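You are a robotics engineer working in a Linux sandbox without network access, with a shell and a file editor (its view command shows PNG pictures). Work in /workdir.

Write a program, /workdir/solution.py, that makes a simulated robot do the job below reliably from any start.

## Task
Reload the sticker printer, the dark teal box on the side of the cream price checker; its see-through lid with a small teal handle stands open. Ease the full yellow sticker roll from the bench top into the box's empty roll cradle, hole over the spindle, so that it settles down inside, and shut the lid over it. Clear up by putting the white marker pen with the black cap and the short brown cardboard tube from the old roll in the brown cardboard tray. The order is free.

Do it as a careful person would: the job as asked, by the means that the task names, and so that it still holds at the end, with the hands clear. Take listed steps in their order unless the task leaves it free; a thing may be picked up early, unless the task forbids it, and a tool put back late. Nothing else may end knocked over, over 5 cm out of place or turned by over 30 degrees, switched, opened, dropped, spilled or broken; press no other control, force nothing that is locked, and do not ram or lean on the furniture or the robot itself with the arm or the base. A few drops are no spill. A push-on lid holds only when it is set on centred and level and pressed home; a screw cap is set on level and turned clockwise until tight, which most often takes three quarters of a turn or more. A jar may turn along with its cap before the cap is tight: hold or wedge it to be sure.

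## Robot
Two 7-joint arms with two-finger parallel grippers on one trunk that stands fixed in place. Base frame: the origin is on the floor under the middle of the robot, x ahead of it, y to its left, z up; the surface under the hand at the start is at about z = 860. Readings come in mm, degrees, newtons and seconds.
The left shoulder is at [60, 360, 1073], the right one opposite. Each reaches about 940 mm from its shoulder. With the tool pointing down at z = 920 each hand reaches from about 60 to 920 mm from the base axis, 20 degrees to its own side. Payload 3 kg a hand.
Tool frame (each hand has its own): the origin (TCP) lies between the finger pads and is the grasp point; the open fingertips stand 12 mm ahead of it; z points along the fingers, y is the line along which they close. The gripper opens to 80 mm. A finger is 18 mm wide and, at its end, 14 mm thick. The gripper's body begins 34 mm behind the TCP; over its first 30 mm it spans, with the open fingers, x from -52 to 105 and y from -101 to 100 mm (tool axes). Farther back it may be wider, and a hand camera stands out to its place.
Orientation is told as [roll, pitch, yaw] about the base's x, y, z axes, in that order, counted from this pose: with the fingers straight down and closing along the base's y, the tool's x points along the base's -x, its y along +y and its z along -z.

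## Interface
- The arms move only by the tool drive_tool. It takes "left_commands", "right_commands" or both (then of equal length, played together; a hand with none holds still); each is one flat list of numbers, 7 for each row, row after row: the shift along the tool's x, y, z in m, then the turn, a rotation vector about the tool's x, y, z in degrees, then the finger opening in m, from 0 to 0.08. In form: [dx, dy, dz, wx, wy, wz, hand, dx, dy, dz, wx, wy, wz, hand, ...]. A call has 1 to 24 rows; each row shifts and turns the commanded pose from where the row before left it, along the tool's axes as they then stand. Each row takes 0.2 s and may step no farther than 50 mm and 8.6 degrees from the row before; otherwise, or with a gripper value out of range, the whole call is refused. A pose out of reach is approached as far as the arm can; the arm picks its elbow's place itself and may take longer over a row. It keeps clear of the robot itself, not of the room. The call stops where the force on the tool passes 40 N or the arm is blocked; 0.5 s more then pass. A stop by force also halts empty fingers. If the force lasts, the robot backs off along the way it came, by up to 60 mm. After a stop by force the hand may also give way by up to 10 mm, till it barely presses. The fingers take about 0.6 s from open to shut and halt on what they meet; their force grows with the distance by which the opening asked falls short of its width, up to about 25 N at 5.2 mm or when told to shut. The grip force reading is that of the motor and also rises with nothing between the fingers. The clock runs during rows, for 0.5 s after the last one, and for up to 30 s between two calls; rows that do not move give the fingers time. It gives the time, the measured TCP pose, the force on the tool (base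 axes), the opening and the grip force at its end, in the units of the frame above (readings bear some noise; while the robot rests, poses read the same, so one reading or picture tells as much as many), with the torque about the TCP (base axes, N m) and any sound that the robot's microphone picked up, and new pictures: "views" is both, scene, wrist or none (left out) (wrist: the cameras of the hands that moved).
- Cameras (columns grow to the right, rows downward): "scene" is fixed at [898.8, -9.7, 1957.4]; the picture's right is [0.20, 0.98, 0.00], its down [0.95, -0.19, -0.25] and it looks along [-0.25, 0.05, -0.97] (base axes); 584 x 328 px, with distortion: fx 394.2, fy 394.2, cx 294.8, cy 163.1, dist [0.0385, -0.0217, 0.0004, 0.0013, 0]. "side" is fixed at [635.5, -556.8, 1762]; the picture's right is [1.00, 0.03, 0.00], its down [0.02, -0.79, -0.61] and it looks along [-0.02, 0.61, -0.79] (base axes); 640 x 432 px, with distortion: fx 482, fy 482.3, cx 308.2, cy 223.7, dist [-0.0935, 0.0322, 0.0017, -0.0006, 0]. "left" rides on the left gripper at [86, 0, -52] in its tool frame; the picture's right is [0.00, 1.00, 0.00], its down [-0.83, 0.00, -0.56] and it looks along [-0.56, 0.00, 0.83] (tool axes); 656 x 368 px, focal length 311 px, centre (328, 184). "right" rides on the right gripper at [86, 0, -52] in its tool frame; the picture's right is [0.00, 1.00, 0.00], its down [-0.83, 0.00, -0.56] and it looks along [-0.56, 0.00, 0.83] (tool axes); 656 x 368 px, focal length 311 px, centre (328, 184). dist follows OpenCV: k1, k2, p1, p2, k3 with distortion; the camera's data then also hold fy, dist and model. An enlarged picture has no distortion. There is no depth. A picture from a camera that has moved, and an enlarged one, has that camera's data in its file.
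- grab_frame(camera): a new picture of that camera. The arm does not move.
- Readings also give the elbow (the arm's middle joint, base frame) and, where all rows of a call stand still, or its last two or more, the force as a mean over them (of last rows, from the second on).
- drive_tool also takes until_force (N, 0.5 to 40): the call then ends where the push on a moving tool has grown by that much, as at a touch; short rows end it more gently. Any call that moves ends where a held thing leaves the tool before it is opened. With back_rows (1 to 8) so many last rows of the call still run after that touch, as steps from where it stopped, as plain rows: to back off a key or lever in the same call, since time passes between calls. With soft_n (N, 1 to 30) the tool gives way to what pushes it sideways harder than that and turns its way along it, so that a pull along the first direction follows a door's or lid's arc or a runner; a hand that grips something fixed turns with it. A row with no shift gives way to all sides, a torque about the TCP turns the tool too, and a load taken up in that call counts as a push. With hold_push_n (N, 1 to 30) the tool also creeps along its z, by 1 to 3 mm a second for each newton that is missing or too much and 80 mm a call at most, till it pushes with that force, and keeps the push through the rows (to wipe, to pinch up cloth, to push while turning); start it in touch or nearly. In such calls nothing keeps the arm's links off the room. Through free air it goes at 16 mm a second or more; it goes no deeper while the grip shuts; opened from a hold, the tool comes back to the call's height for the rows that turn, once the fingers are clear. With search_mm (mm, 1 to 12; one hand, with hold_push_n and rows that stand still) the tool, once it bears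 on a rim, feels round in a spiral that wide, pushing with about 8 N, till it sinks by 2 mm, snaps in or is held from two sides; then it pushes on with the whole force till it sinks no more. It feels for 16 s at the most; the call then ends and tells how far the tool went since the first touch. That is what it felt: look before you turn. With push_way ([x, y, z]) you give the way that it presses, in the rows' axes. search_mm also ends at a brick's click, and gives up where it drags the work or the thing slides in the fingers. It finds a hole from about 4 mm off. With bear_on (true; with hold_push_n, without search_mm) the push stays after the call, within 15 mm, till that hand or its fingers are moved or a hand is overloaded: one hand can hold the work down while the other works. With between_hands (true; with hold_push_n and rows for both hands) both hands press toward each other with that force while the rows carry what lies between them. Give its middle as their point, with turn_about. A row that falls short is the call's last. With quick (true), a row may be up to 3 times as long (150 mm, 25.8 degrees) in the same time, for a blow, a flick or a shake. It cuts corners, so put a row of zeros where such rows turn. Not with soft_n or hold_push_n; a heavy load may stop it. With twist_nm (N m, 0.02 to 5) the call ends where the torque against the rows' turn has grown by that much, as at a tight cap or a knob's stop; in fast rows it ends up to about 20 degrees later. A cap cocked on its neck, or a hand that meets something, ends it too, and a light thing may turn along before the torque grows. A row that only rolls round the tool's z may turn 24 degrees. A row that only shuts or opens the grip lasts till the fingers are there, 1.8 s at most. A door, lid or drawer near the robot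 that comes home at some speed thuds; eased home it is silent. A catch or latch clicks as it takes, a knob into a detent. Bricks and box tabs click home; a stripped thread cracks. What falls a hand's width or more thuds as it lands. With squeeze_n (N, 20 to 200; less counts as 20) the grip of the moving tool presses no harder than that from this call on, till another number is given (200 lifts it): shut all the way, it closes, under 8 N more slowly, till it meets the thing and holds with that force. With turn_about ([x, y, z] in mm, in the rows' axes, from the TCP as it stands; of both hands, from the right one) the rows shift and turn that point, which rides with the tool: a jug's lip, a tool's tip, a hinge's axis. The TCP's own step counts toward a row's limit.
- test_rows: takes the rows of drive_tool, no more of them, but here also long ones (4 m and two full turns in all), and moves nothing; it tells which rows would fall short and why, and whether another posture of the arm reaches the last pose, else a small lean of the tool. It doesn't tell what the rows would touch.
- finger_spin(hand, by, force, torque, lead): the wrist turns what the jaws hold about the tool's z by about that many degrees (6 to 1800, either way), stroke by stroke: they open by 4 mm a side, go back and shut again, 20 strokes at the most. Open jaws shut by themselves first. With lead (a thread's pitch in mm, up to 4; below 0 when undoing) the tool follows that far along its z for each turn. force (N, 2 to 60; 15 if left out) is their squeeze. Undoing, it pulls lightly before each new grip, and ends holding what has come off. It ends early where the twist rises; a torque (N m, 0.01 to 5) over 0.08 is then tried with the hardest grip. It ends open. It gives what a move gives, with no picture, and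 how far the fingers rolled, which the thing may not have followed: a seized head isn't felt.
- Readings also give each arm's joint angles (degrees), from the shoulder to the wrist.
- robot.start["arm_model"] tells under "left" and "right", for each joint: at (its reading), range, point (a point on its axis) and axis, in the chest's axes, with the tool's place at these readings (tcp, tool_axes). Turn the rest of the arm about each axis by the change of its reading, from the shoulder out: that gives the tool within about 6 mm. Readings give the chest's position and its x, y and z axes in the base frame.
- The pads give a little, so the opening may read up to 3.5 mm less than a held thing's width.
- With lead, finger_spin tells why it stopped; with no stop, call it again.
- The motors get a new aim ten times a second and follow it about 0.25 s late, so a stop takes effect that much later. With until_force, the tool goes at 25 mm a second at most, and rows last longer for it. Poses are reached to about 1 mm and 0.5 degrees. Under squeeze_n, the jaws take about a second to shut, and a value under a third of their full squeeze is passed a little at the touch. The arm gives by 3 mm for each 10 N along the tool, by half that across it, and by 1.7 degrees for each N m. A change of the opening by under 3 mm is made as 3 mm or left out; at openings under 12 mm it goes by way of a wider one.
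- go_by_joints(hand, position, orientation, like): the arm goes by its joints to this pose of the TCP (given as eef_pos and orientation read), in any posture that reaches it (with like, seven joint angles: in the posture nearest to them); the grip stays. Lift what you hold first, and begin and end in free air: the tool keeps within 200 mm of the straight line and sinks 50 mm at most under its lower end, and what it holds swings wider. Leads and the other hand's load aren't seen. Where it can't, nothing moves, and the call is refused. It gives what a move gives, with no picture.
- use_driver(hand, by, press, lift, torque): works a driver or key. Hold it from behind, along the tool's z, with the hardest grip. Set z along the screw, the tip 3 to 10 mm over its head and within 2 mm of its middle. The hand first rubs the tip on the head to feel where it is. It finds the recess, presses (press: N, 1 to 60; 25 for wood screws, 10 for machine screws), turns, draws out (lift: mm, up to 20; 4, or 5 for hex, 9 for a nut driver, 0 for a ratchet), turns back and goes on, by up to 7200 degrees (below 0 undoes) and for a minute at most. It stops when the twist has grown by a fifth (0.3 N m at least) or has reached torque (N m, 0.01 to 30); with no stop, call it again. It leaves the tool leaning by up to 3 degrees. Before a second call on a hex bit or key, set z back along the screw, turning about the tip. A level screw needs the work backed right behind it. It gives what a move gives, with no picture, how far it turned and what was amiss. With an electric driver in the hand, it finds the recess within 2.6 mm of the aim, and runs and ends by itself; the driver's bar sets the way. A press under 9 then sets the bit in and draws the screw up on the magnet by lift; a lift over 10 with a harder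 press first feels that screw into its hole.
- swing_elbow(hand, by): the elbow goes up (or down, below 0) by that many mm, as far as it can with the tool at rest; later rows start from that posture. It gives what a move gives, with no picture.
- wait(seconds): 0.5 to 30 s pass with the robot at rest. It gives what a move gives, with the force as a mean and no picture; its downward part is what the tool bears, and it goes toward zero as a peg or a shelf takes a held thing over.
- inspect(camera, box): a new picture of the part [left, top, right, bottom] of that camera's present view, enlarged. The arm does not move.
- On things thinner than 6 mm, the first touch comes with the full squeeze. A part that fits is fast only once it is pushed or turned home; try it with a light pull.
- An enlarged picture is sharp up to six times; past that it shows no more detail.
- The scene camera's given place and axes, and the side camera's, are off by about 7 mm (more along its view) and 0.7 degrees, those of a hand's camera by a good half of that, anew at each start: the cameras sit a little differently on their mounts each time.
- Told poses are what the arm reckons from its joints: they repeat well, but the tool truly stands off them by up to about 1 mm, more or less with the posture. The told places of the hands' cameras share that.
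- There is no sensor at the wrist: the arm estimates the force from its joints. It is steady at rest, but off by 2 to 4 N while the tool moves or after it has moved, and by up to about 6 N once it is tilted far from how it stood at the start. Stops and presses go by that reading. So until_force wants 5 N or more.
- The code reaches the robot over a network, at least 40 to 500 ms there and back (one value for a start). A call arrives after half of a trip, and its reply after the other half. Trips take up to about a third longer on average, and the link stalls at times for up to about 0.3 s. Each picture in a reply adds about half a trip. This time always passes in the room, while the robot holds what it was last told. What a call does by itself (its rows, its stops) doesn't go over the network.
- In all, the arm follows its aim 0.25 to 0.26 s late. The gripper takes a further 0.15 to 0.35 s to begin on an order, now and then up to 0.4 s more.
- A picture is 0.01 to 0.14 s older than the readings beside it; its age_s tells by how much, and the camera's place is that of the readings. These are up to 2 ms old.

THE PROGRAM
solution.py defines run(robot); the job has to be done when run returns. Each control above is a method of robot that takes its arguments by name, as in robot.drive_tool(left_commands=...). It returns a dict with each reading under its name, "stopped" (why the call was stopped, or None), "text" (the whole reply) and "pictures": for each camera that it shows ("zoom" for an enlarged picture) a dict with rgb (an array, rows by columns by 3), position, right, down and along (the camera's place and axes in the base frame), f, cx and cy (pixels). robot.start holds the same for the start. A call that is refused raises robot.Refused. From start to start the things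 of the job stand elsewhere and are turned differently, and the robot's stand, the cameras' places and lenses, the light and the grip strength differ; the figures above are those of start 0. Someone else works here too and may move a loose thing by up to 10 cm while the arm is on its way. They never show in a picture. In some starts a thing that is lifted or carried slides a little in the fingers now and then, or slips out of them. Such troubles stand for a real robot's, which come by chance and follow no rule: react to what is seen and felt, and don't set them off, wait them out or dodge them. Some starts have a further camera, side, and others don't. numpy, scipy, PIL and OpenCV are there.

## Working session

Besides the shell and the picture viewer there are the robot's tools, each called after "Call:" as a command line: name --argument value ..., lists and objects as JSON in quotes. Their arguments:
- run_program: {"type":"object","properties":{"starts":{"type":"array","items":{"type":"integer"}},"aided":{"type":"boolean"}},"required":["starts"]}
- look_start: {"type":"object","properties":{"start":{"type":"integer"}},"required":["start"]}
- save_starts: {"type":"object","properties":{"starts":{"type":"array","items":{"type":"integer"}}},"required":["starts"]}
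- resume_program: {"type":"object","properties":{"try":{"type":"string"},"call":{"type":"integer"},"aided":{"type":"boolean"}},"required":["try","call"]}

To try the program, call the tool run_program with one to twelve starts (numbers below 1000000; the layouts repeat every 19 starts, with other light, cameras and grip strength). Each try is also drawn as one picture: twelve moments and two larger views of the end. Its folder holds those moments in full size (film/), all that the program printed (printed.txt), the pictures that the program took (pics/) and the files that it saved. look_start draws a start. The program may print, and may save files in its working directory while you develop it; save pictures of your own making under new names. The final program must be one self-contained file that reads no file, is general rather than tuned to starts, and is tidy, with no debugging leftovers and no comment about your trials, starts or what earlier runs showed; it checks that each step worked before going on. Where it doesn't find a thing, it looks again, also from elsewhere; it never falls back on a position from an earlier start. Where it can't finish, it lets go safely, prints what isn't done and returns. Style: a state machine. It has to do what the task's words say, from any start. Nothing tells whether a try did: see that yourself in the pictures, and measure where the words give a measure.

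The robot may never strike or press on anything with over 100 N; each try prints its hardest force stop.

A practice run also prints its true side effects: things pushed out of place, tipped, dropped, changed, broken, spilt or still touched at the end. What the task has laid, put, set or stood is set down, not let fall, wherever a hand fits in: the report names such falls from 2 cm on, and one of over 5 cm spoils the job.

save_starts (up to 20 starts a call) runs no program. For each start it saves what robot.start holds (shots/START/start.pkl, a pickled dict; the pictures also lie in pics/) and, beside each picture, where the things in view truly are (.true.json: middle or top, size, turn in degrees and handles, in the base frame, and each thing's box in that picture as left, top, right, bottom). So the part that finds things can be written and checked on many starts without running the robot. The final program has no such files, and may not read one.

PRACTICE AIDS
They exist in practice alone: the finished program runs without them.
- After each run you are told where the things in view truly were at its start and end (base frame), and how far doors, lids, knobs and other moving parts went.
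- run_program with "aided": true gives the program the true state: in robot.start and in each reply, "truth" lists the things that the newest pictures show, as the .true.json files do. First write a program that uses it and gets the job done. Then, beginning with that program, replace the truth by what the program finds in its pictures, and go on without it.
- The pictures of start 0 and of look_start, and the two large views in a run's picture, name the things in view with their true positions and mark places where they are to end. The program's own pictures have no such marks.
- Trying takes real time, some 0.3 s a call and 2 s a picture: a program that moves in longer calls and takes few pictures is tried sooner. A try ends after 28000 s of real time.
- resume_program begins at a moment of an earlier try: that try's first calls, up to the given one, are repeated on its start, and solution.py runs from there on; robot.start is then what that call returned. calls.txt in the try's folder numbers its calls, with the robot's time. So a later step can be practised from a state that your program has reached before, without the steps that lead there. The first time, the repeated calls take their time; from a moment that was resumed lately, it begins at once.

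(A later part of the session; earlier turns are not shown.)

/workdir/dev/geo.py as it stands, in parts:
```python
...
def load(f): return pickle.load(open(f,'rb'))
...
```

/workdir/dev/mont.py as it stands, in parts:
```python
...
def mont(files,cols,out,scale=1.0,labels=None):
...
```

```bash
cd /workdir/dev; cat src/a_head.py; cat mk.py
```

```text
"""Reload the sticker printer and clear the marker pen and the old tube into the tray.

The hand cameras find everything.  A state machine (class Job) picks the next
open part of the job, does it, checks it and goes back to look again whenever
something was moved, slipped or did not work.  Lengths are mm, angles degrees.
"""
import itertools
from dataclasses import dataclass, replace

import cv2
import numpy as np
from scipy.optimize import least_squares
from scipy.spatial.transform import Rotation

# ---------------------------------------------------------------- dimensions

BENCH = 860.0
UP = np.array([0.0, 0.0, 1.0])

CYLINDERS = {"roll": (26.0, 44.0), "tube": (13.5, 44.0), "pen": (9.0, 135.0)}  # radius, length
ROLL_CORE = 13.6
PEN_CAP, PEN_PLUG = 50.0, 8.0
TRAY, TRAY_WALL = np.array([215.0, 150.0, 55.0]), 3.0
SPONGE = np.array([90.0, 60.0, 32.0])

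# The printer's frame lies on the bench under the spindle, x towards the buttons.
SPINDLE_RADIUS, SPINDLE_TOP = 9.0, 77.0
CRADLE_FLOOR, CRADLE_RIM = 45.0, 96.0
GREEN_BUTTON, RED_BUTTON = np.array([69.5, 7.0, 155.0]), np.array([125.5, 7.0, 155.0])
HINGE, LID_OPEN = np.array([0.0, -49.0, 99.0]), 105.0
HANDLE_ARM, HANDLE_LEAD = 95.7, 12.4  # the handle's bar: distance from the hinge, angle ahead of the lid
PRINTER_BLOCKS = (  # x from, x to, y from, y to, top
    (-90, 178, -62, 105, 4),      # base plate
    (-88, -37, -56, 62, 56),      # battery and its dock
    (-37, 37, -52, 58, 96),       # printer box
    (-29, 29, 58, 102, 32),       # sticker chute
    (37, 161, -52, 62, 156),      # price checker
    (-37, 37, -98, -47, 208),     # open lid
)

# Boxes (low corner, high corner) in the tool frame; a finger's y counts from its pad.
FINGER = (((-9, 0, -9), (9, 14, 10.5)), ((-10.5, 7, -36), (10.5, 25, -9)))
HAND = (
    ((-19, -102, -105), (19, 102, -34)),   # body
    ((-53, -16, -81), (-28, 16, -44)),     # counterweight
    ((66, -16, -84), (105, 16, -49)),      # camera
    ((-46, -46, -200), (46, 46, -105)),    # wrist
)
CAMERA_AT = np.array([86.0, 0.0, -52.0])
CAMERA_AXES = np.array([[0, 1, 0], [-0.827, 0, -0.5622], [-0.5622, 0, 0.827]])
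PAD_OUTLINE = np.array([PADOUTLINE])  # of the right-hand pad as its camera sees it, y from the pad's face


# ------------------------------------------------------------------- helpers

def heading(angle):
    return np.array([np.cos(np.radians(angle)), np.sin(np.radians(angle)), 0.0])


def bearing(vector):
    return float(np.degrees(np.arctan2(vector[1], vector[0])))


def wrap(angle):
    return (angle + 180.0) % 360.0 - 180.0


def about_z(angle):
    return np.column_stack([heading(angle), heading(angle + 90), UP])


def apart(a, b):
    """Distance between two places, seen from above."""
    return float(np.hypot(a[0] - b[0], a[1] - b[1]))


def ramp(values, zero, one):
    return np.clip((values - zero) / (one - zero), 0, 1)


def corners(low, high):
    return np.array(list(itertools.product(*zip(low, high))), float)


def circle(radius, count):
    angles = np.arange(count) * 2 * np.pi / count
    return radius * np.column_stack([np.cos(angles), np.sin(angles), np.zeros(count)])


def climb(score, start, steps, halvings=5):
    """Pattern search for a maximum; returns the place and its score."""
    best, steps = np.array(start, float), np.array(steps, float)
    top = score(best)
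    for _ in range(halvings):
        for _ in range(12):
            trials = best + np.vstack([np.diag(steps), -np.diag(steps)])
            scores = [score(trial) for trial in trials]
            if max(scores) <= top:
                break
            best, top = trials[int(np.argmax(scores))], max(scores)
        steps = steps / 2
    return best, top


@dataclass
class Block:
    """A box-like thing, or the printer: its foot point and heading."""
    foot: np.ndarray
    yaw: float

    def to_base(self, points):
        return np.asarray(points, float) @ about_z(self.yaw).T + self.foot

    def to_local(self, points):
        return (np.asarray(points, float) - self.foot) @ about_z(self.yaw)

    def box(self, size):
        return self.to_base(corners(size * [-0.5, -0.5, 0], size * [0.5, 0.5, 1]))


@dataclass
class Item:
    """The roll, the tube or the pen: a cylinder that stands or lies."""
    name: str
    centre: np.ndarray
    yaw: float = 0.0
    standing: bool = False

    @property
    def radius(self):
        return CYLINDERS[self.name][0]

    @property
    def length(self):
        return CYLINDERS[self.name][1]

    @property
    def axis(self):
        return UP if self.standing else heading(self.yaw)

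    @property
    def half_height(self):
        return self.length / 2 if self.standing else self.radius

    def surface(self, rings=2):
        ring = circle(self.radius, 20)
        if not self.standing:
            ring = ring[:, ::-1] @ about_z(self.yaw).T
        steps = np.linspace(-0.5, 0.5, rings) * self.length
        return self.centre + np.vstack([ring + step * self.axis for step in steps])

import glob,sys
def build(parts=None,pad=None):
    s=''.join(open(f).read() for f in sorted(glob.glob('/workdir/dev/src/*.py')) if parts is None or f.split('/')[-1][0] in parts)
    return s.replace('PADOUTLINE',pad or '[0,0,0]')
if __name__=='__main__':
    open('/workdir/solution.py','w').write(build()); open('/workdir/dev/sol.py','w').write(build())
```

```bash
cd /workdir/dev; cat src/b_vision.py
```

```text
# -------------------------------------------------------------------- vision

@dataclass
class Mount:
    """How a hand camera differs from what the robot tells, and how it shows the bench's grey."""
    shift: np.ndarray
    twist: float
    grey: np.ndarray

    def from_tool(self, points):
        return ((points - CAMERA_AT) @ CAMERA_AXES.T - self.shift) @ about_z(self.twist)


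class View:
    """A hand camera's picture with its geometry and its colours relative to the bench."""

    def __init__(self, picture, mount, gap):
        told = np.array([picture[key] for key in ("right", "down", "along")], float)
        self.origin = np.asarray(picture["position"], float) + mount.shift @ told
        self.axes = about_z(mount.twist).T @ told
        self.focal = picture["f"]
        self.middle = np.array([picture["cx"], picture["cy"]]) - 0.5
        rgb = cv2.GaussianBlur(np.asarray(picture["rgb"], np.float32), (0, 0), 0.8)
        self.rgb = (rgb / mount.grey + 0.04).astype(np.float32)
        self.light = np.log(self.rgb.mean(axis=2))
        self.red = np.log(self.rgb[..., 0] / self.rgb[..., 1])
        self.blue = np.log(self.rgb[..., 2] / self.rgb[..., 1])
        self.clear = np.ones(self.light.shape, np.float32)
        for (low, high), side in itertools.product(FINGER, (1, -1)):
            finger = (corners(low, high) + [0, gap / 2, 0]) * [1, side, 1]
            self.clear *= 1 - self.fill(self.pixels(mount.from_tool(finger)), 3)

    @property
    def yellow(self):
        return ramp(-self.blue - 1.5 * self.red, 0.25, 0.45) * ramp(self.red, -0.2, -0.1)

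    @property
    def brown(self):
        return ramp(self.red, 0.06, 0.14) * ramp(-self.blue, 0.08, 0.18) * (1 - self.yellow)

    @property
    def green(self):
        return ramp(-self.red, 0.2, 0.32) * ramp(-self.blue, 0.03, 0.12)

    @property
    def crimson(self):
        return ramp(self.red, 0.28, 0.42) * ramp(self.blue + 0.5 * self.red, 0.0, 0.1)

    def pixels(self, seen):
        return self.middle + self.focal * seen[..., :2] / np.maximum(seen[..., 2:], 1.0)

    def project(self, points):
        return self.pixels((points - self.origin) @ self.axes.T)

    def on_plane(self, pixels, height):
        flat = (np.asarray(pixels, float) - self.middle) / self.focal
        rays = flat @ self.axes[:2] + self.axes[2]
        return self.origin + rays * (height - self.origin[2]) / np.minimum(rays[..., 2:], -1e-3)

    def fill(self, pixels, grow=0):
        """Mask of the pixels' convex hull."""
        mask = np.zeros(self.light.shape, np.uint8)
        cv2.fillConvexPoly(mask, cv2.convexHull(np.clip(pixels, -3000, 3000).round().astype(np.int32)), 1)
        return cv2.dilate(mask, np.ones((2 * grow + 1,) * 2, np.uint8))

    def without(self, shapes):
        """Mask of the pixels that show neither a finger nor one of these convex shapes."""
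        mask = self.clear.copy()
        for shape in shapes:
            if ((shape - self.origin) @ self.axes[2]).min() > 5:
                mask *= 1 - self.fill(self.project(shape), 2)
        return mask

    def sample(self, image, points):
        """The image where the points show; NaN outside it and behind the fingers."""
        pixels = self.project(points)
        values = read(image, pixels)
        values[read(self.clear, pixels) < 0.99] = np.nan
        return values

    def blobs(self, mask, height, smallest, largest):
        """Centres, on a level plane, of the mask's patches whose area there (mm2) is in range."""
        count, _, stats, middles = cv2.connectedComponentsWithStats((mask > 0.5).astype(np.uint8))
        found = []
        for label in sorted(range(1, count), key=lambda k: -stats[k, cv2.CC_STAT_AREA])[:40]:
            centre, right, below = self.on_plane(middles[label] + [[0, 0], [1, 0], [0, 1]], height)
            area = stats[label, cv2.CC_STAT_AREA] * np.linalg.norm(np.cross(right - centre, below - centre))
            if smallest <= area <= largest:
                found.append(centre)
        return found

    def seeds(self, mask, height, spacing, where):
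        """Evenly spaced places on a level plane that the mask shows and `where` accepts."""
        places = self.on_plane(np.argwhere(mask * self.clear > 0.5)[:, ::-1], height)
        places = places[where(places)]
        cells = np.round(places[:, :2] / spacing).astype(np.int64) @ [100000, 1]
        return places[np.unique(cells, return_index=True)[1]]


def read(image, pixels, border=cv2.BORDER_CONSTANT):
    """Bilinear samples of an image at an array of pixel places."""
    flat = np.clip(pixels, -1e4, 1e4).reshape(-1, 2).astype(np.float32)
    padded = np.vstack([flat, np.zeros((-len(flat) % 256, 2), np.float32)]).reshape(-1, 256, 2)
    values = cv2.remap(image, padded, None, cv2.INTER_LINEAR, borderMode=border)
    return values.reshape((-1,) + image.shape[2:])[:len(flat)].reshape(pixels.shape[:-1] + image.shape[2:])


def known_mean(values, least=0.3):
    """Mean along the last axis of what is in view; NaN where too little is."""
    seen = np.isfinite(values)
    mean = np.where(seen, values, 0).sum(axis=-1) / np.maximum(seen.sum(axis=-1), 1)
    return np.where(seen.mean(axis=-1) >= least, mean, np.nan)


def calibrate(picture, gap):
    """The camera's mount, from where its own finger pads show over the bench; None if they don't."""
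    rgb = np.asarray(picture["rgb"], np.float32)
    height, width = rgb.shape[:2]
    middle = rgb[:height * 2 // 3, width // 4:width * 3 // 4].reshape(-1, 3) + 1
    tint = np.log(middle[:, [0, 2]] / middle[:, [1]])
    plain = np.abs(tint - np.median(tint, axis=0)).max(axis=1) < 0.08
    if not plain.any():
        return None
    grey = np.median(middle[plain], axis=0)
    view = View(picture, Mount(np.zeros(3), 0.0, grey), gap)
    blend = np.linspace(0.2, 0.8, 3)[:, None, None]
    edges = np.array([(PAD_OUTLINE + [0, gap / 2, 0]) * [1, side, 1] for side in (1, -1)])

    def contrast(guess, light, reach):
        outline = view.pixels(Mount(guess[:3], guess[3], grey).from_tool(edges))
        along = np.diff(outline, axis=1)
        normal = along[..., ::-1] * np.array([[[-1, 1]], [[1, -1]]]) / np.linalg.norm(along, axis=2, keepdims=True)
        points = outline[:, :-1] + blend[..., None] * along
        outside, inside = (read(light, points + k * normal, cv2.BORDER_REPLICATE) for k in (reach, -reach))
        return float(np.tanh(outside - inside).mean())

    soft = cv2.GaussianBlur(view.light, (0, 0), 2.5)
    grid = itertools.product(np.arange(-9, 9.1, 1.5), np.arange(-9, 9.1, 1.5), np.arange(-9, 9.1, 3), [0])
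    start = max((np.array(guess) for guess in grid), key=lambda guess: contrast(guess, soft, 3))
    start, _ = climb(lambda guess: contrast(guess, soft, 3), start, [1, 1, 2, 0.4], 2)
    best, score = climb(lambda guess: contrast(guess, view.light, 1.2), start, [0.5, 0.5, 1, 0.2])
    return Mount(best[:3], best[3], grey) if score > 0.25 else None


def fit_outline(view, weight, shape, starts, steps):
    """Pose at which a convex shape covers most weight (+1 its colour, -1 others, 0 unknown).

    Returns the pose, the weight per covered pixel and the share of the shape that is in sight.
    """
    sums = np.cumsum(np.pad(weight, 1), axis=1).astype(np.float32)
    blend = ((np.arange(8) + 0.5) / 8)[:, None, None]

    def outline(pose):
        return cv2.convexHull(view.project(shape(pose)).astype(np.float32))[:, 0]

    def covered(pose):
        hull = outline(pose)
        sides = np.roll(hull, -1, axis=0) - hull
        rows = read(sums, hull + blend * sides + [0.5, 1], cv2.BORDER_REPLICATE)
        return float(rows.mean(axis=0) @ sides[:, 1])

    starts = sorted(starts, key=covered, reverse=True)[:3]
    pose, total = max((climb(covered, start, steps) for start in starts), key=lambda fit: fit[1])
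    area = max(cv2.contourArea(outline(pose)), 1.0)
    return pose, total / area, float(((weight != 0) * view.fill(outline(pose))).sum()) / area


def fit_rings(view, centre, radii, height_sd):
    """Centre of concentric level circles from their edges, and the share of edge points that agree."""
    spokes, guess = circle(1.0, 60), np.array(centre, float)
    share = 0.0
    for reach in (0.3, 0.15, 0.1):
        rays, wanted = [], []
        for radius in radii:
            span = radius + max(reach * radius, 2.0) * np.linspace(-1, 1, 41)
            profile = view.sample(view.rgb, guess + spokes[:, None] * span[:, None])
            slope = np.linalg.norm(profile[:, 4:] - profile[:, :-4], axis=2)
            whole = np.isfinite(slope).all(axis=1)
            slope = np.maximum(slope[whole] - 0.7 * slope[whole].max(axis=1, keepdims=True), 0) + 1e-9
            edge = slope @ span[2:-2] / slope.sum(axis=1)
            rays.append(guess + spokes[whole] * edge[:, None] - view.origin)
            wanted.append(np.full(len(edge), radius))
        rays, wanted = np.vstack(rays), np.concatenate(wanted)
        if len(rays) < 20:
            return guess, 0.0

        def misses(trial):
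            points = view.origin + rays * (trial[2] - view.origin[2]) / rays[:, 2:]
            return np.linalg.norm(points - trial, axis=1) - wanted

        guess = least_squares(lambda trial: np.append(misses(trial), (trial[2] - centre[2]) / height_sd),
                              guess, loss="cauchy", f_scale=0.5).x
        share = float((np.abs(misses(guess)) < 1.2).mean())
    return guess, share


def find_spindle(view, near):
    """Centre of the spindle's bright top in the dark cradle, close to where it is expected."""
    shifts = np.array(list(itertools.product(np.arange(-12, 13, 2), np.arange(-12, 13, 2), [0])))
    places = (near + shifts)[:, None]
    contrast = (known_mean(view.sample(view.light, places + circle(SPINDLE_RADIUS - 2.5, 12)), 0.9)
                - known_mean(view.sample(view.light, places + circle(SPINDLE_RADIUS + 3.5, 12)), 0.9))
    contrast = np.nan_to_num(contrast)
    if contrast.max() < 0.45:
        return None
    centre, share = fit_rings(view, places[contrast.argmax(), 0], [SPINDLE_RADIUS], 0.01)
    return centre if share > 0.6 else None


def find_printer(view):
    """The printer's frame, from the price checker's two buttons and, where it shows, the spindle."""
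    height = BENCH + GREEN_BUTTON[2]
    pitch = np.linalg.norm(RED_BUTTON - GREEN_BUTTON)
    pairs = [(green, red) for green in view.blobs(view.green * view.clear, height, 150, 800)
             for red in view.blobs(view.crimson * view.clear, height, 150, 800)
             if abs(apart(green, red) - pitch) < 6
             and known_mean(view.sample(view.light, (green + red) / 2 + circle(8, 8))) > -0.2]
    if not pairs:
        return None
    green, red = min(pairs, key=lambda pair: abs(apart(*pair) - pitch))
    yaw = bearing(red - green)
    printer = Block(green - about_z(yaw) @ GREEN_BUTTON, yaw)
    spindle = find_spindle(view, printer.foot + SPINDLE_TOP * UP)
    if spindle is None:
        return printer
    yaw = bearing((green + red) / 2 - spindle) - bearing(GREEN_BUTTON + RED_BUTTON)
    return Block(np.array([spindle[0], spindle[1], BENCH]), yaw)


def find_block(view, colour, size, hidden, where):
    """The tray or the sponge, by its colour, and the share of it that is in sight."""
    known = view.without(hidden)
    area = size[0] * size[1]
    for centre in view.blobs(colour * known, BENCH + size[2] / 2, 0.25 * area, 3 * area):
        if where(centre):
            pose, cover, sight = fit_outline(
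                view, (2 * colour - 1) * known, lambda p: Block(np.array([p[0], p[1], BENCH]), p[2]).box(size),
                [(centre[0], centre[1], yaw) for yaw in range(-90, 90, 15)], (12, 12, 6))
            if sight > 0.3 and cover > 0.55 * sight:
                return Block(np.array([pose[0], pose[1], BENCH]), pose[2]), sight
    return None, 0.0


def fit_item(view, name, weight, near, standing, floor):
    """The roll or the tube, standing or lying, by its outline; with the share of it that has its colour."""
    def item(pose):
        upright = Item(name, np.zeros(3), pose[2], standing)
        return replace(upright, centre=np.array([pose[0], pose[1], floor + upright.half_height]))

    starts = [(near[0], near[1], yaw) for yaw in ([0] if standing else range(0, 180, 15))]
    pose, cover, sight = fit_outline(view, weight, lambda p: item(p).surface(), starts, (5, 5, 0 if standing else 8))
    return item(pose), cover / max(sight, 0.7)


def hole_depth(view, item):
    """How much darker the middle of a standing item's top is than its surroundings."""
    top = item.centre + item.half_height * UP
    around = known_mean(view.sample(view.light, top + circle(item.radius + 6, 16)))
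    return float(np.nan_to_num(around - known_mean(view.sample(view.light, top + circle(5, 8)))))


def find_tube(view, hidden, where):
    """The brown tube on the bench, standing or lying."""
    known = view.without(hidden)
    brown = view.brown * known
    closed = cv2.morphologyEx(brown, cv2.MORPH_CLOSE, np.ones((3, 3), np.uint8))
    for contour in cv2.findContours((closed > 0.5).astype(np.uint8), cv2.RETR_EXTERNAL, cv2.CHAIN_APPROX_SIMPLE)[0]:
        brown = np.maximum(brown, view.fill(contour[:, 0]) * ramp(view.light, -0.8, -1.1))
    best, top = None, 0.55
    for centre in view.blobs(brown, BENCH + 20, 250, 3500)[:6]:
        if not where(centre):
            continue
        upright, fit = fit_item(view, "tube", (2 * brown - 1) * known, centre, True, BENCH)
        tube = upright
        if fit < 0.6 or hole_depth(view, upright) < 0.7:
            tube, fit = fit_item(view, "tube", (2 * brown - 1) * known, centre, False, BENCH)
        if fit > top:
            best, top = tube, fit
    return best


def find_roll_top(view, height, where, height_sd=0.01):
    """Centre of the standing roll's top, a white ring round a brown hole, at about this height."""
    places = view.seeds((view.light < -0.25) | (view.brown > 0.5), height, 2.5, where)[:, None]
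    if not len(places):
        return None
    ring = view.sample(view.light, places + circle(20, 16))
    hole = view.sample(view.light, places + circle(9, 16))
    contrast = np.sort(np.nan_to_num(ring - hole, nan=9.0), axis=1)[:, 1]
    white = np.nan_to_num(known_mean(np.abs(view.sample(view.blue, places + circle(20, 16)))), nan=9.0) < 0.15
    core = np.nan_to_num(known_mean(view.sample(view.brown, places + circle(12, 16))))
    score = np.where(white & (contrast > 0.25) & (contrast < 9) & (core > 0.3), np.minimum(contrast, 0.8) + core, 0)
    if not score.any():
        return None
    centre, share = fit_rings(view, places[score.argmax(), 0], [ROLL_CORE, CYLINDERS["roll"][0]], height_sd)
    return centre if share > 0.65 else None


def find_roll(view, hidden, where):
    """The yellow roll on the bench, standing or lying."""
    length = CYLINDERS["roll"][1]
    top = find_roll_top(view, BENCH + length, where)
    if top is not None:
        return Item("roll", top - length / 2 * UP, standing=True)
    known = view.without(hidden)
    yellow = view.yellow * known
    for centre in view.blobs(yellow, BENCH + 26, 1200, 5000):
        if where(centre):
            end = ramp(view.light, 0.1, 0.3) * (1 - yellow)
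            roll, fit = fit_item(view, "roll", (2 * yellow - 1 + 0.9 * end) * known, centre, False, BENCH)
            if fit > 0.5:
                return roll
    return None


def pen_contrasts(view, centres, yaws):
    """For each pen pose, how much darker its cap and its plug are than its barrel and than their surroundings."""
    radius, length = CYLINDERS["pen"]
    tip, neck, foot = length / 2, length / 2 - PEN_CAP, PEN_PLUG - length / 2

    def patch(image, along, across):
        local = np.array(list(itertools.product(along, across)))
        cos, sin = np.cos(np.radians(yaws))[:, None], np.sin(np.radians(yaws))[:, None]
        shifts = np.stack([local[:, 0] * cos - local[:, 1] * sin, local[:, 0] * sin + local[:, 1] * cos,
                           0 * (local[:, 0] * cos)], axis=-1)
        return known_mean(view.sample(image, centres[:, None] + shifts))

    inner, outer = (3 - radius, radius - 3), (-radius - 5, radius + 5)
    cap = patch(view.light, np.linspace(neck + 3, tip - 4, 5), inner)
    plug = patch(view.light, (foot - 5.5, foot - 2.5), (-4, 0, 4))
    barrel = patch(view.light, np.linspace(foot + 3, neck - 3, 6), (-4, 4))
    return np.column_stack([
        barrel - cap, barrel - plug,
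        patch(view.light, np.linspace(neck + 3, tip - 4, 5), outer) - cap,
        patch(view.light, (foot - PEN_PLUG - 4,), (-4, 0, 4)) - plug,
        barrel - patch(view.light, np.linspace(foot + 3, neck - 3, 6), outer),
        patch(view.light, (neck - 3,), inner) - patch(view.light, (neck + 3,), inner),
        patch(view.light, (foot + 3,), inner) - patch(view.light, (foot - 3,), inner),
    ])


def fit_pen(view, pen):
    """The pen close to this pose, or None; one of its ends may be out of sight."""
    def contrasts(pose):
        return pen_contrasts(view, np.array([[pose[0], pose[1], pen.centre[2]]]), np.array([pose[2]]))[0]

    seen = np.isfinite(contrasts([pen.centre[0], pen.centre[1], pen.yaw]))
    pose, _ = climb(lambda p: np.nan_to_num(contrasts(p))[seen].sum(), (*pen.centre[:2], pen.yaw), (3, 3, 3), 4)
    found = contrasts(pose)[:3]
    if np.isnan(found).all() or (found < [0.5, 0.4, 0.2]).any():
        return None
    return Item("pen", np.array([pose[0], pose[1], pen.centre[2]]), pose[2])


def find_pen(view, where):
    """The pen, by its black cap, white barrel and black plug; its yaw points to the cap."""
    radius, length = CYLINDERS["pen"]
    dark = (view.light < -0.6) & (view.brown < 0.5) & (view.green < 0.5)
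    caps = view.seeds(dark, BENCH + radius, 4.0, where)
    darker = (known_mean(view.sample(view.light, caps[:, None] + circle(30, 12)))
              - known_mean(view.sample(view.light, caps[:, None] + circle(3, 4)))) if len(caps) else np.zeros(0)
    caps = caps[np.argsort(-np.nan_to_num(darker))[:600]]
    if not len(caps):
        return None
    turns = np.arange(0, 360, 5.0)
    centres = (caps[:, None] - (length - PEN_CAP) / 2 * circle(1.0, len(turns))).reshape(-1, 3)
    yaws = np.tile(turns, len(caps))
    contrasts = np.nan_to_num(pen_contrasts(view, centres, yaws), nan=-1.0)
    score = np.minimum(contrasts, 0.8).sum(axis=1) * (contrasts[:, :3] > [0.5, 0.3, 0.2]).all(axis=1)
    best = int(score.argmax())
    return fit_pen(view, Item("pen", centres[best], yaws[best])) if score[best] > 2.5 else None
```

```bash
cd /workdir/dev; cat t3.py; cat lib2.py; cat mont.py; cat geo.py; ls; ls ../runs; cat ../solution.py
```

```text
# truth-based camera calibration -> pad outline in the tool frame
from sol import *
from geo import load
import pickle
out={}
for s in (1,2,9,10,12,18):
  for hand,names in(('right','R0 R1 Rb1 Rb2 Rr1'),):
    obs=[]
    for n in names.split():
        p=load(f'../runs/006_start{s}/{n}.pkl');T=p['truth']
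        if n=='R0': grey=np.median(p['rgb'][100:200,380:420].reshape(-1,3),0)
        if n=='R0':
            q=load(f'../runs/006_start{s}/Rr1.pkl'); grey=np.median(q['rgb'][100:250,100:250].reshape(-1,3),0)
        v=View(p,Mount(np.zeros(3),0,grey),80)
        S=np.array(T['sticker roll bay']['top'])+[0,0,32]; S[0]=round(S[0]/50-.35)*50+17.5;S[1]-=0.2
        c=find_spindle(v,S) if n!='Rr1' else None
        if c is not None: obs.append((v,v.project(c),S,1))
        R=np.array(T['sticker roll']['centre'])+[0,0,22]
        c=find_roll_top(v,904,lambda P:np.linalg.norm(P[...,:2]-R[:2],axis=-1)<30)
        if c is not None: obs.append((v,v.project(c),R,0))
    out[s]=obs
def res(x,obs,dz):
    Rr=Rotation.from_rotvec(x[3:],degrees=True).as_matrix()
    r=[(v.pixels((((X+k*dz*UP)-v.origin)@v.axes.T-x[:3])@Rr)-uv)*np.linalg.norm(X-v.origin)/311 for v,uv,X,k in obs]
    return np.concatenate(r+[x[3:]/0.4*0.4,x[:3]/4*0.4])
f=least_squares(lambda x:np.concatenate([res(x[6*i:6*i+6],o,x[-1]) for i,o in enumerate(out.values())]),np.zeros(37))
print('spindle dz',f.x[-1])
cal={}
for i,(s,o) in enumerate(out.items()):
    x=f.x[6*i:6*i+6];cal[s]=x;print(s,len(o),x.round(2),np.abs(res(x,o,f.x[-1])[:-6]).max().round(2))
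pickle.dump(cal,open('cal.pkl','wb'))
# pad outline (left pad in picture of start 9 and 10, right camera)
for s,off,pts in((9,(0,452),[(198,540),(333,541),(341,565),(335,590),(354,603),(359,645),(348,708),(319,737),(328,768),(303,850)]),(10,(880,452),[(1011,573),(1150,576),(1159,600),(1153,624),(1173,636),(1181,680),(1169,745),(1137,776),(1144,808),(1114,893)])):
    x=cal[s];Rr=Rotation.from_rotvec(x[3:],degrees=True).as_matrix()
    o=CAMERA_AT+x[:3]@CAMERA_AXES
    L=[]
    for k,(u,v) in enumerate(pts):
        uv=np.array([(u-off[0]+.5)/4-.5+130,(v-off[1]+.5)/4-.5+255])
        d=(Rr@np.append((uv-[327.5,183.5])/310.8,1))@CAMERA_AXES
        P=o+d*((8.8-o[0])/d[0] if k<2 else (-40-o[1])/d[1]); L.append(P)
    print(s,np.round(L,1).tolist())
import numpy as np, cv2, pickle
from scipy.spatial.transform import Rotation as Rot
R0=np.diag([-1.,1.,-1.])
def rpy2R(o): return Rot.from_euler('xyz',o,degrees=True).as_matrix()@R0
def ats(a,t,s): return Rot.from_euler('ZYZ',[a,-t,s],degrees=True).as_matrix()@R0
class Bot:
    def __init__(s,robot,init=None):
        s.r=robot; s.last=robot.start; s.T={}; s.note(robot.start)
        s.q={h:np.array(list(s.last[h+'_eef_pos'])+[0,0,0],float) for h in('left','right')}
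        for h in (init or {}): s.q[h][3:]=init[h]
        s.g={h:min(80,s.last[h+'_finger_gap']) for h in('left','right')}
    def note(s,r):
        T=r.get('truth') or []
        for t in (T['things'] if isinstance(T,dict) else T): s.T[t['name']]=t
    def rows(s,h,q1,step=45,astep=8):
        q0=s.q[h]; d=q1-q0
        n=int(max(1,np.ceil(np.linalg.norm(d[:3])/step),np.ceil(np.hypot(abs(d[3])+abs(d[5]),d[4])/astep)))
        P,R=q0[:3],ats(*q0[3:]); rows=[]
        for i in range(1,n+1):
            q=q0+d*i/n; Rn=ats(*q[3:])
            rows.append(list(R.T@(q[:3]-P)/1000)+list(Rot.from_matrix(R.T@Rn).as_rotvec(degrees=True))+[s.g[h]/1000]); P,R=q[:3],Rn
        return rows
    def test(s,h,p,o):
        rows=s.rows(h,np.array(list(p)+list(o),float))
        return s.r.test_rows(**{h+'_commands':[float(x) for r in rows[:24] for x in r]})
    def go(s,h,p=None,o=None,g=None,step=45,astep=8,extra=0,**kw):
        q1=s.q[h].copy()
        if p is not None: q1[:3]=p
        if o is not None: q1[3:]=o
        if g is not None: s.g[h]=g
        rows=s.rows(h,q1,step,astep)+[[0]*6+[s.g[h]/1000]]*extra
        for k in range(0,len(rows),24):
            s.last=s.r.drive_tool(**{h+'_commands':[float(x) for r in rows[k:k+24] for x in r]},**kw)
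            if s.last['stopped']: break
        s.q[h]=q1.copy()
        if s.last['stopped']: s.q[h][:3]=s.last[h+'_eef_pos']
        s.show(h,q1)
        return s.last
    def grip(s,h,g,**kw):
        s.g[h]=g
        s.last=s.r.drive_tool(**{h+'_commands':[0,0,0,0,0,0,g/1000]},**kw); s.show(h,s.q[h])
    def show(s,h,q1):
        L=s.last
        e=np.linalg.norm(Rot.from_matrix(rpy2R(L[h+'_orientation']).T@ats(*q1[3:])).as_rotvec(degrees=True))
        extra={k:v for k,v in L.items() if not k.startswith(('left','right','chest','stopped ')) and k not in('text','truth','pictures','time_s') and v}
        print(h[0],np.round(q1).astype(int).tolist(),'err',np.round(L[h+'_eef_pos']-q1[:3],1).tolist(),round(e,1),'F',L[h+'_contact_force'],'gap',L[h+'_finger_gap'],L[h+'_gripper_force'],'J',np.round(L[h+'_joint angles']).astype(int).tolist(),'t',L['time_s'],extra or '')
    def snap(s,cam,name,box=None):
        r=s.r.grab_frame(camera=cam) if box is None else s.r.inspect(camera=cam,box=box)
        pic=dict(list(r['pictures'].values())[0]); s.note(r)
        pic['truth']=dict(s.T); pic['hand']=cam
        if cam in s.q: pic.update(tcp=np.array(s.last[cam+'_eef_pos']),R=rpy2R(s.last[cam+'_orientation']),gap=s.last[cam+'_finger_gap'])
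        pickle.dump(pic,open(name+'.pkl','wb'))
        return r
import cv2,sys,numpy as np
def mont(files,cols,out,scale=1.0,labels=None):
    ims=[cv2.imread(f) if isinstance(f,str) else f for f in files]
    h=max(i.shape[0] for i in ims if i is not None);w=max(i.shape[1] for i in ims if i is not None)
    rows=(len(ims)+cols-1)//cols
    M=np.zeros((rows*h,cols*w,3),np.uint8)
    for k,i in enumerate(ims):
        if i is None: continue
        i=i.copy()
        if labels: cv2.putText(i,str(labels[k]),(4,18),0,0.6,(0,0,255),2)
        M[k//cols*h:k//cols*h+i.shape[0],k%cols*w:k%cols*w+i.shape[1]]=i
    if scale!=1: M=cv2.resize(M,None,fx=scale,fy=scale,interpolation=cv2.INTER_AREA if scale<1 else cv2.INTER_CUBIC)
    cv2.imwrite(out,M)
if __name__=='__main__':
    mont(sys.argv[4:],int(sys.argv[2]),sys.argv[1],float(sys.argv[3]),[f.split('/')[-3]+'/'+f.split('/')[-1][:-4] if f.count('/')>1 else f for f in sys.argv[4:]])
import numpy as np,pickle,cv2
def load(f): return pickle.load(open(f,'rb'))
def ray(p,u,v):
    d=p['along']+p['right']*(u-p['cx'])/p['f']+p['down']*(v-p['cy'])/p['f']; return d/np.linalg.norm(d)
def plane(p,u,v,ax,val):
    d=ray(p,u,v); t=(val-p['position'][ax])/d[ax]; return p['position']+t*d
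def proj(p,X):
    d=np.asarray(X,float)-p['position']; z=d@p['along']
    return np.stack([p['cx']+p['f']*(d@p['right'])/z,p['cy']+p['f']*(d@p['down'])/z],-1)
def tri(obs):
    A=np.zeros((3,3));b=np.zeros(3)
    for p,u,v in obs:
        d=ray(p,u,v);M=np.eye(3)-np.outer(d,d);A+=M;b+=M@p['position']
    X=np.linalg.solve(A,b)
    return np.round(X,1),[np.round(proj(p,X)-[u,v],1) for p,u,v in obs]
cal.pkl
geo.py
lib0.py
lib1.py
lib2.py
m1.png
m2.png
mk.py
mont.py
sol.py
src
summ.py
t1.py
t2.py
t3.py
002_start0
003_start0
004_start0
005_start0
006_start1
006_start10
006_start12
006_start18
006_start2
006_start9
import numpy as np, cv2, pickle
from scipy.spatial.transform import Rotation as Rot
R0=np.diag([-1.,1.,-1.])
def rpy2R(o): return Rot.from_euler('xyz',o,degrees=True).as_matrix()@R0
def ats(a,t,s): return Rot.from_euler('ZYZ',[a,-t,s],degrees=True).as_matrix()@R0
class Bot:
    def __init__(s,robot,init=None):
        s.r=robot; s.last=robot.start; s.T={}; s.note(robot.start)
        s.q={h:np.array(list(s.last[h+'_eef_pos'])+[0,0,0],float) for h in('left','right')}
        for h in (init or {}): s.q[h][3:]=init[h]
        s.g={h:min(80,s.last[h+'_finger_gap']) for h in('left','right')}
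    def note(s,r):
        T=r.get('truth') or []
        for t in (T['things'] if isinstance(T,dict) else T): s.T[t['name']]=t
    def rows(s,h,q1,step=45,astep=8):
        q0=s.q[h]; d=q1-q0
        n=int(max(1,np.ceil(np.linalg.norm(d[:3])/step),np.ceil(np.hypot(abs(d[3])+abs(d[5]),d[4])/astep)))
        P,R=q0[:3],ats(*q0[3:]); rows=[]
        for i in range(1,n+1):
            q=q0+d*i/n; Rn=ats(*q[3:])
            rows.append(list(R.T@(q[:3]-P)/1000)+list(Rot.from_matrix(R.T@Rn).as_rotvec(degrees=True))+[s.g[h]/1000]); P,R=q[:3],Rn
        return rows
    def test(s,h,p,o):
        rows=s.rows(h,np.array(list(p)+list(o),float))
        return s.r.test_rows(**{h+'_commands':[float(x) for r in rows[:24] for x in r]})
    def go(s,h,p=None,o=None,g=None,step=45,astep=8,extra=0,**kw):
        q1=s.q[h].copy()
        if p is not None: q1[:3]=p
        if o is not None: q1[3:]=o
        if g is not None: s.g[h]=g
        rows=s.rows(h,q1,step,astep)+[[0]*6+[s.g[h]/1000]]*extra
        for k in range(0,len(rows),24):
            s.last=s.r.drive_tool(**{h+'_commands':[float(x) for r in rows[k:k+24] for x in r]},**kw)
            if s.last['stopped']: break
        s.q[h]=q1.copy()
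        if s.last['stopped']: s.q[h][:3]=s.last[h+'_eef_pos']
        s.show(h,q1)
        return s.last
    def grip(s,h,g,**kw):
        s.g[h]=g
        s.last=s.r.drive_tool(**{h+'_commands':[0,0,0,0,0,0,g/1000]},**kw); s.show(h,s.q[h])
    def show(s,h,q1):
        L=s.last
        e=np.linalg.norm(Rot.from_matrix(rpy2R(L[h+'_orientation']).T@ats(*q1[3:])).as_rotvec(degrees=True))
        extra={k:v for k,v in L.items() if not k.startswith(('left','right','chest','stopped ')) and k not in('text','truth','pictures','time_s') and v}
        print(h[0],np.round(q1).astype(int).tolist(),'err',np.round(L[h+'_eef_pos']-q1[:3],1).tolist(),round(e,1),'F',L[h+'_contact_force'],'gap',L[h+'_finger_gap'],L[h+'_gripper_force'],'J',np.round(L[h+'_joint angles']).astype(int).tolist(),'t',L['time_s'],extra or '')
    def snap(s,cam,name,box=None):
        r=s.r.grab_frame(camera=cam) if box is None else s.r.inspect(camera=cam,box=box)
        pic=dict(list(r['pictures'].values())[0]); s.note(r)
        pic['truth']=dict(s.T); pic['hand']=cam
        if cam in s.q: pic.update(tcp=np.array(s.last[cam+'_eef_pos']),R=rpy2R(s.last[cam+'_orientation']),gap=s.last[cam+'_finger_gap'])
        pickle.dump(pic,open(name+'.pkl','wb'))
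        return r
def run(robot):
    b=Bot(robot)
    b.snap('scene','sc')
    C=lambda n:np.array(b.T[n].get('centre',b.T[n].get('top')),float)
    b.go('right',[450,-330,1250])
    b.go('left',[600,130,1200]); b.snap('left','L0')
    b.go('left',[600,130,1200],[0,0,-180])
    b.go('left',[620,130,1200],[0,34,-180]); b.snap('left','L1')
    b.go('left',[860,150,1150],[-10,40,-180]); b.snap('left','L2')
    for n,k in(('marker pen','pen'),('empty roll core','tube')):
        c=C(n); az=np.degrees(np.arctan2(c[1]-360,c[0]-60))*0.7; u=np.array([np.cos(np.radians(az)),np.sin(np.radians(az)),0])
        p=c-u*60; p[2]=1000
        b.go('left',p,[az,35,-180]); b.snap('left','L'+k+'1')
        p=c-u*35; p[2]=955
        b.go('left',p,[az,35,-180]); b.snap('left','L'+k+'2')
        b.go('left',p+[0,0,50])
    b.go('left',[420,450,1250],[0,0,-180])
    b.go('right',[560,-150,1200]); b.snap('right','R0')
    b.go('right',[560,-150,1200],[0,0,180])
    b.go('right',[620,-120,1180],[0,34,180]); b.snap('right','R1')
    S=C('sticker roll bay')
    b.go('right',[S[0]-30,S[1]+20,1090],[-33,45,180]); b.snap('right','Rb1')
    b.go('right',[S[0]-20,S[1]+13,1010],[-33,45,180]); b.snap('right','Rb2')
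    b.go('right',[S[0]-30,S[1]+120,1050],[-10,45,180])
    c=C('sticker roll'); az=np.degrees(np.arctan2(c[1]+360,c[0]-60)); u=np.array([np.cos(np.radians(az)),np.sin(np.radians(az)),0])
    p=c-u*40; p[2]=1020
    b.go('right',p,[az,45,180]); b.snap('right','Rr1')
    p=c-u*10; p[2]=950
    b.go('right',p,[az,45,180]); b.snap('right','Rr2')
    r=b.test('right',[1000,200,950],[az,45,180])
    b.last=None
    open('test.txt','w').write(repr({k:v for k,v in r.items() if k not in('truth',)})+repr(b.test('right',c+[0,0,30],[az,45,180])))
    print('.'*1500)
```

```bash
cd /workdir/dev; cat > show.py <<'E'
import sys,cv2,numpy as np
from geo import load
from mont import mont
out=sys.argv[1];cols=int(sys.argv[2]);sc=float(sys.argv[3])
fs=sys.argv[4:]
mont([load(f)['rgb'][...,::-1].copy() for f in fs],cols,out,sc,[f.split('/')[-2].split('_')[-1]+'/'+f.split('/')[-1][:-4] for f in fs])
E
python3 show.py m1.png 3 0.8 ../runs/006_start{9,12,18}/R1.pkl ../runs/006_start{9,12,18}/Rb2.pkl ../runs/006_start{9,12,18}/Rr1.pkl ../runs/006_start{9,12,18}/L2.pkl
```

```text
(no output)
```

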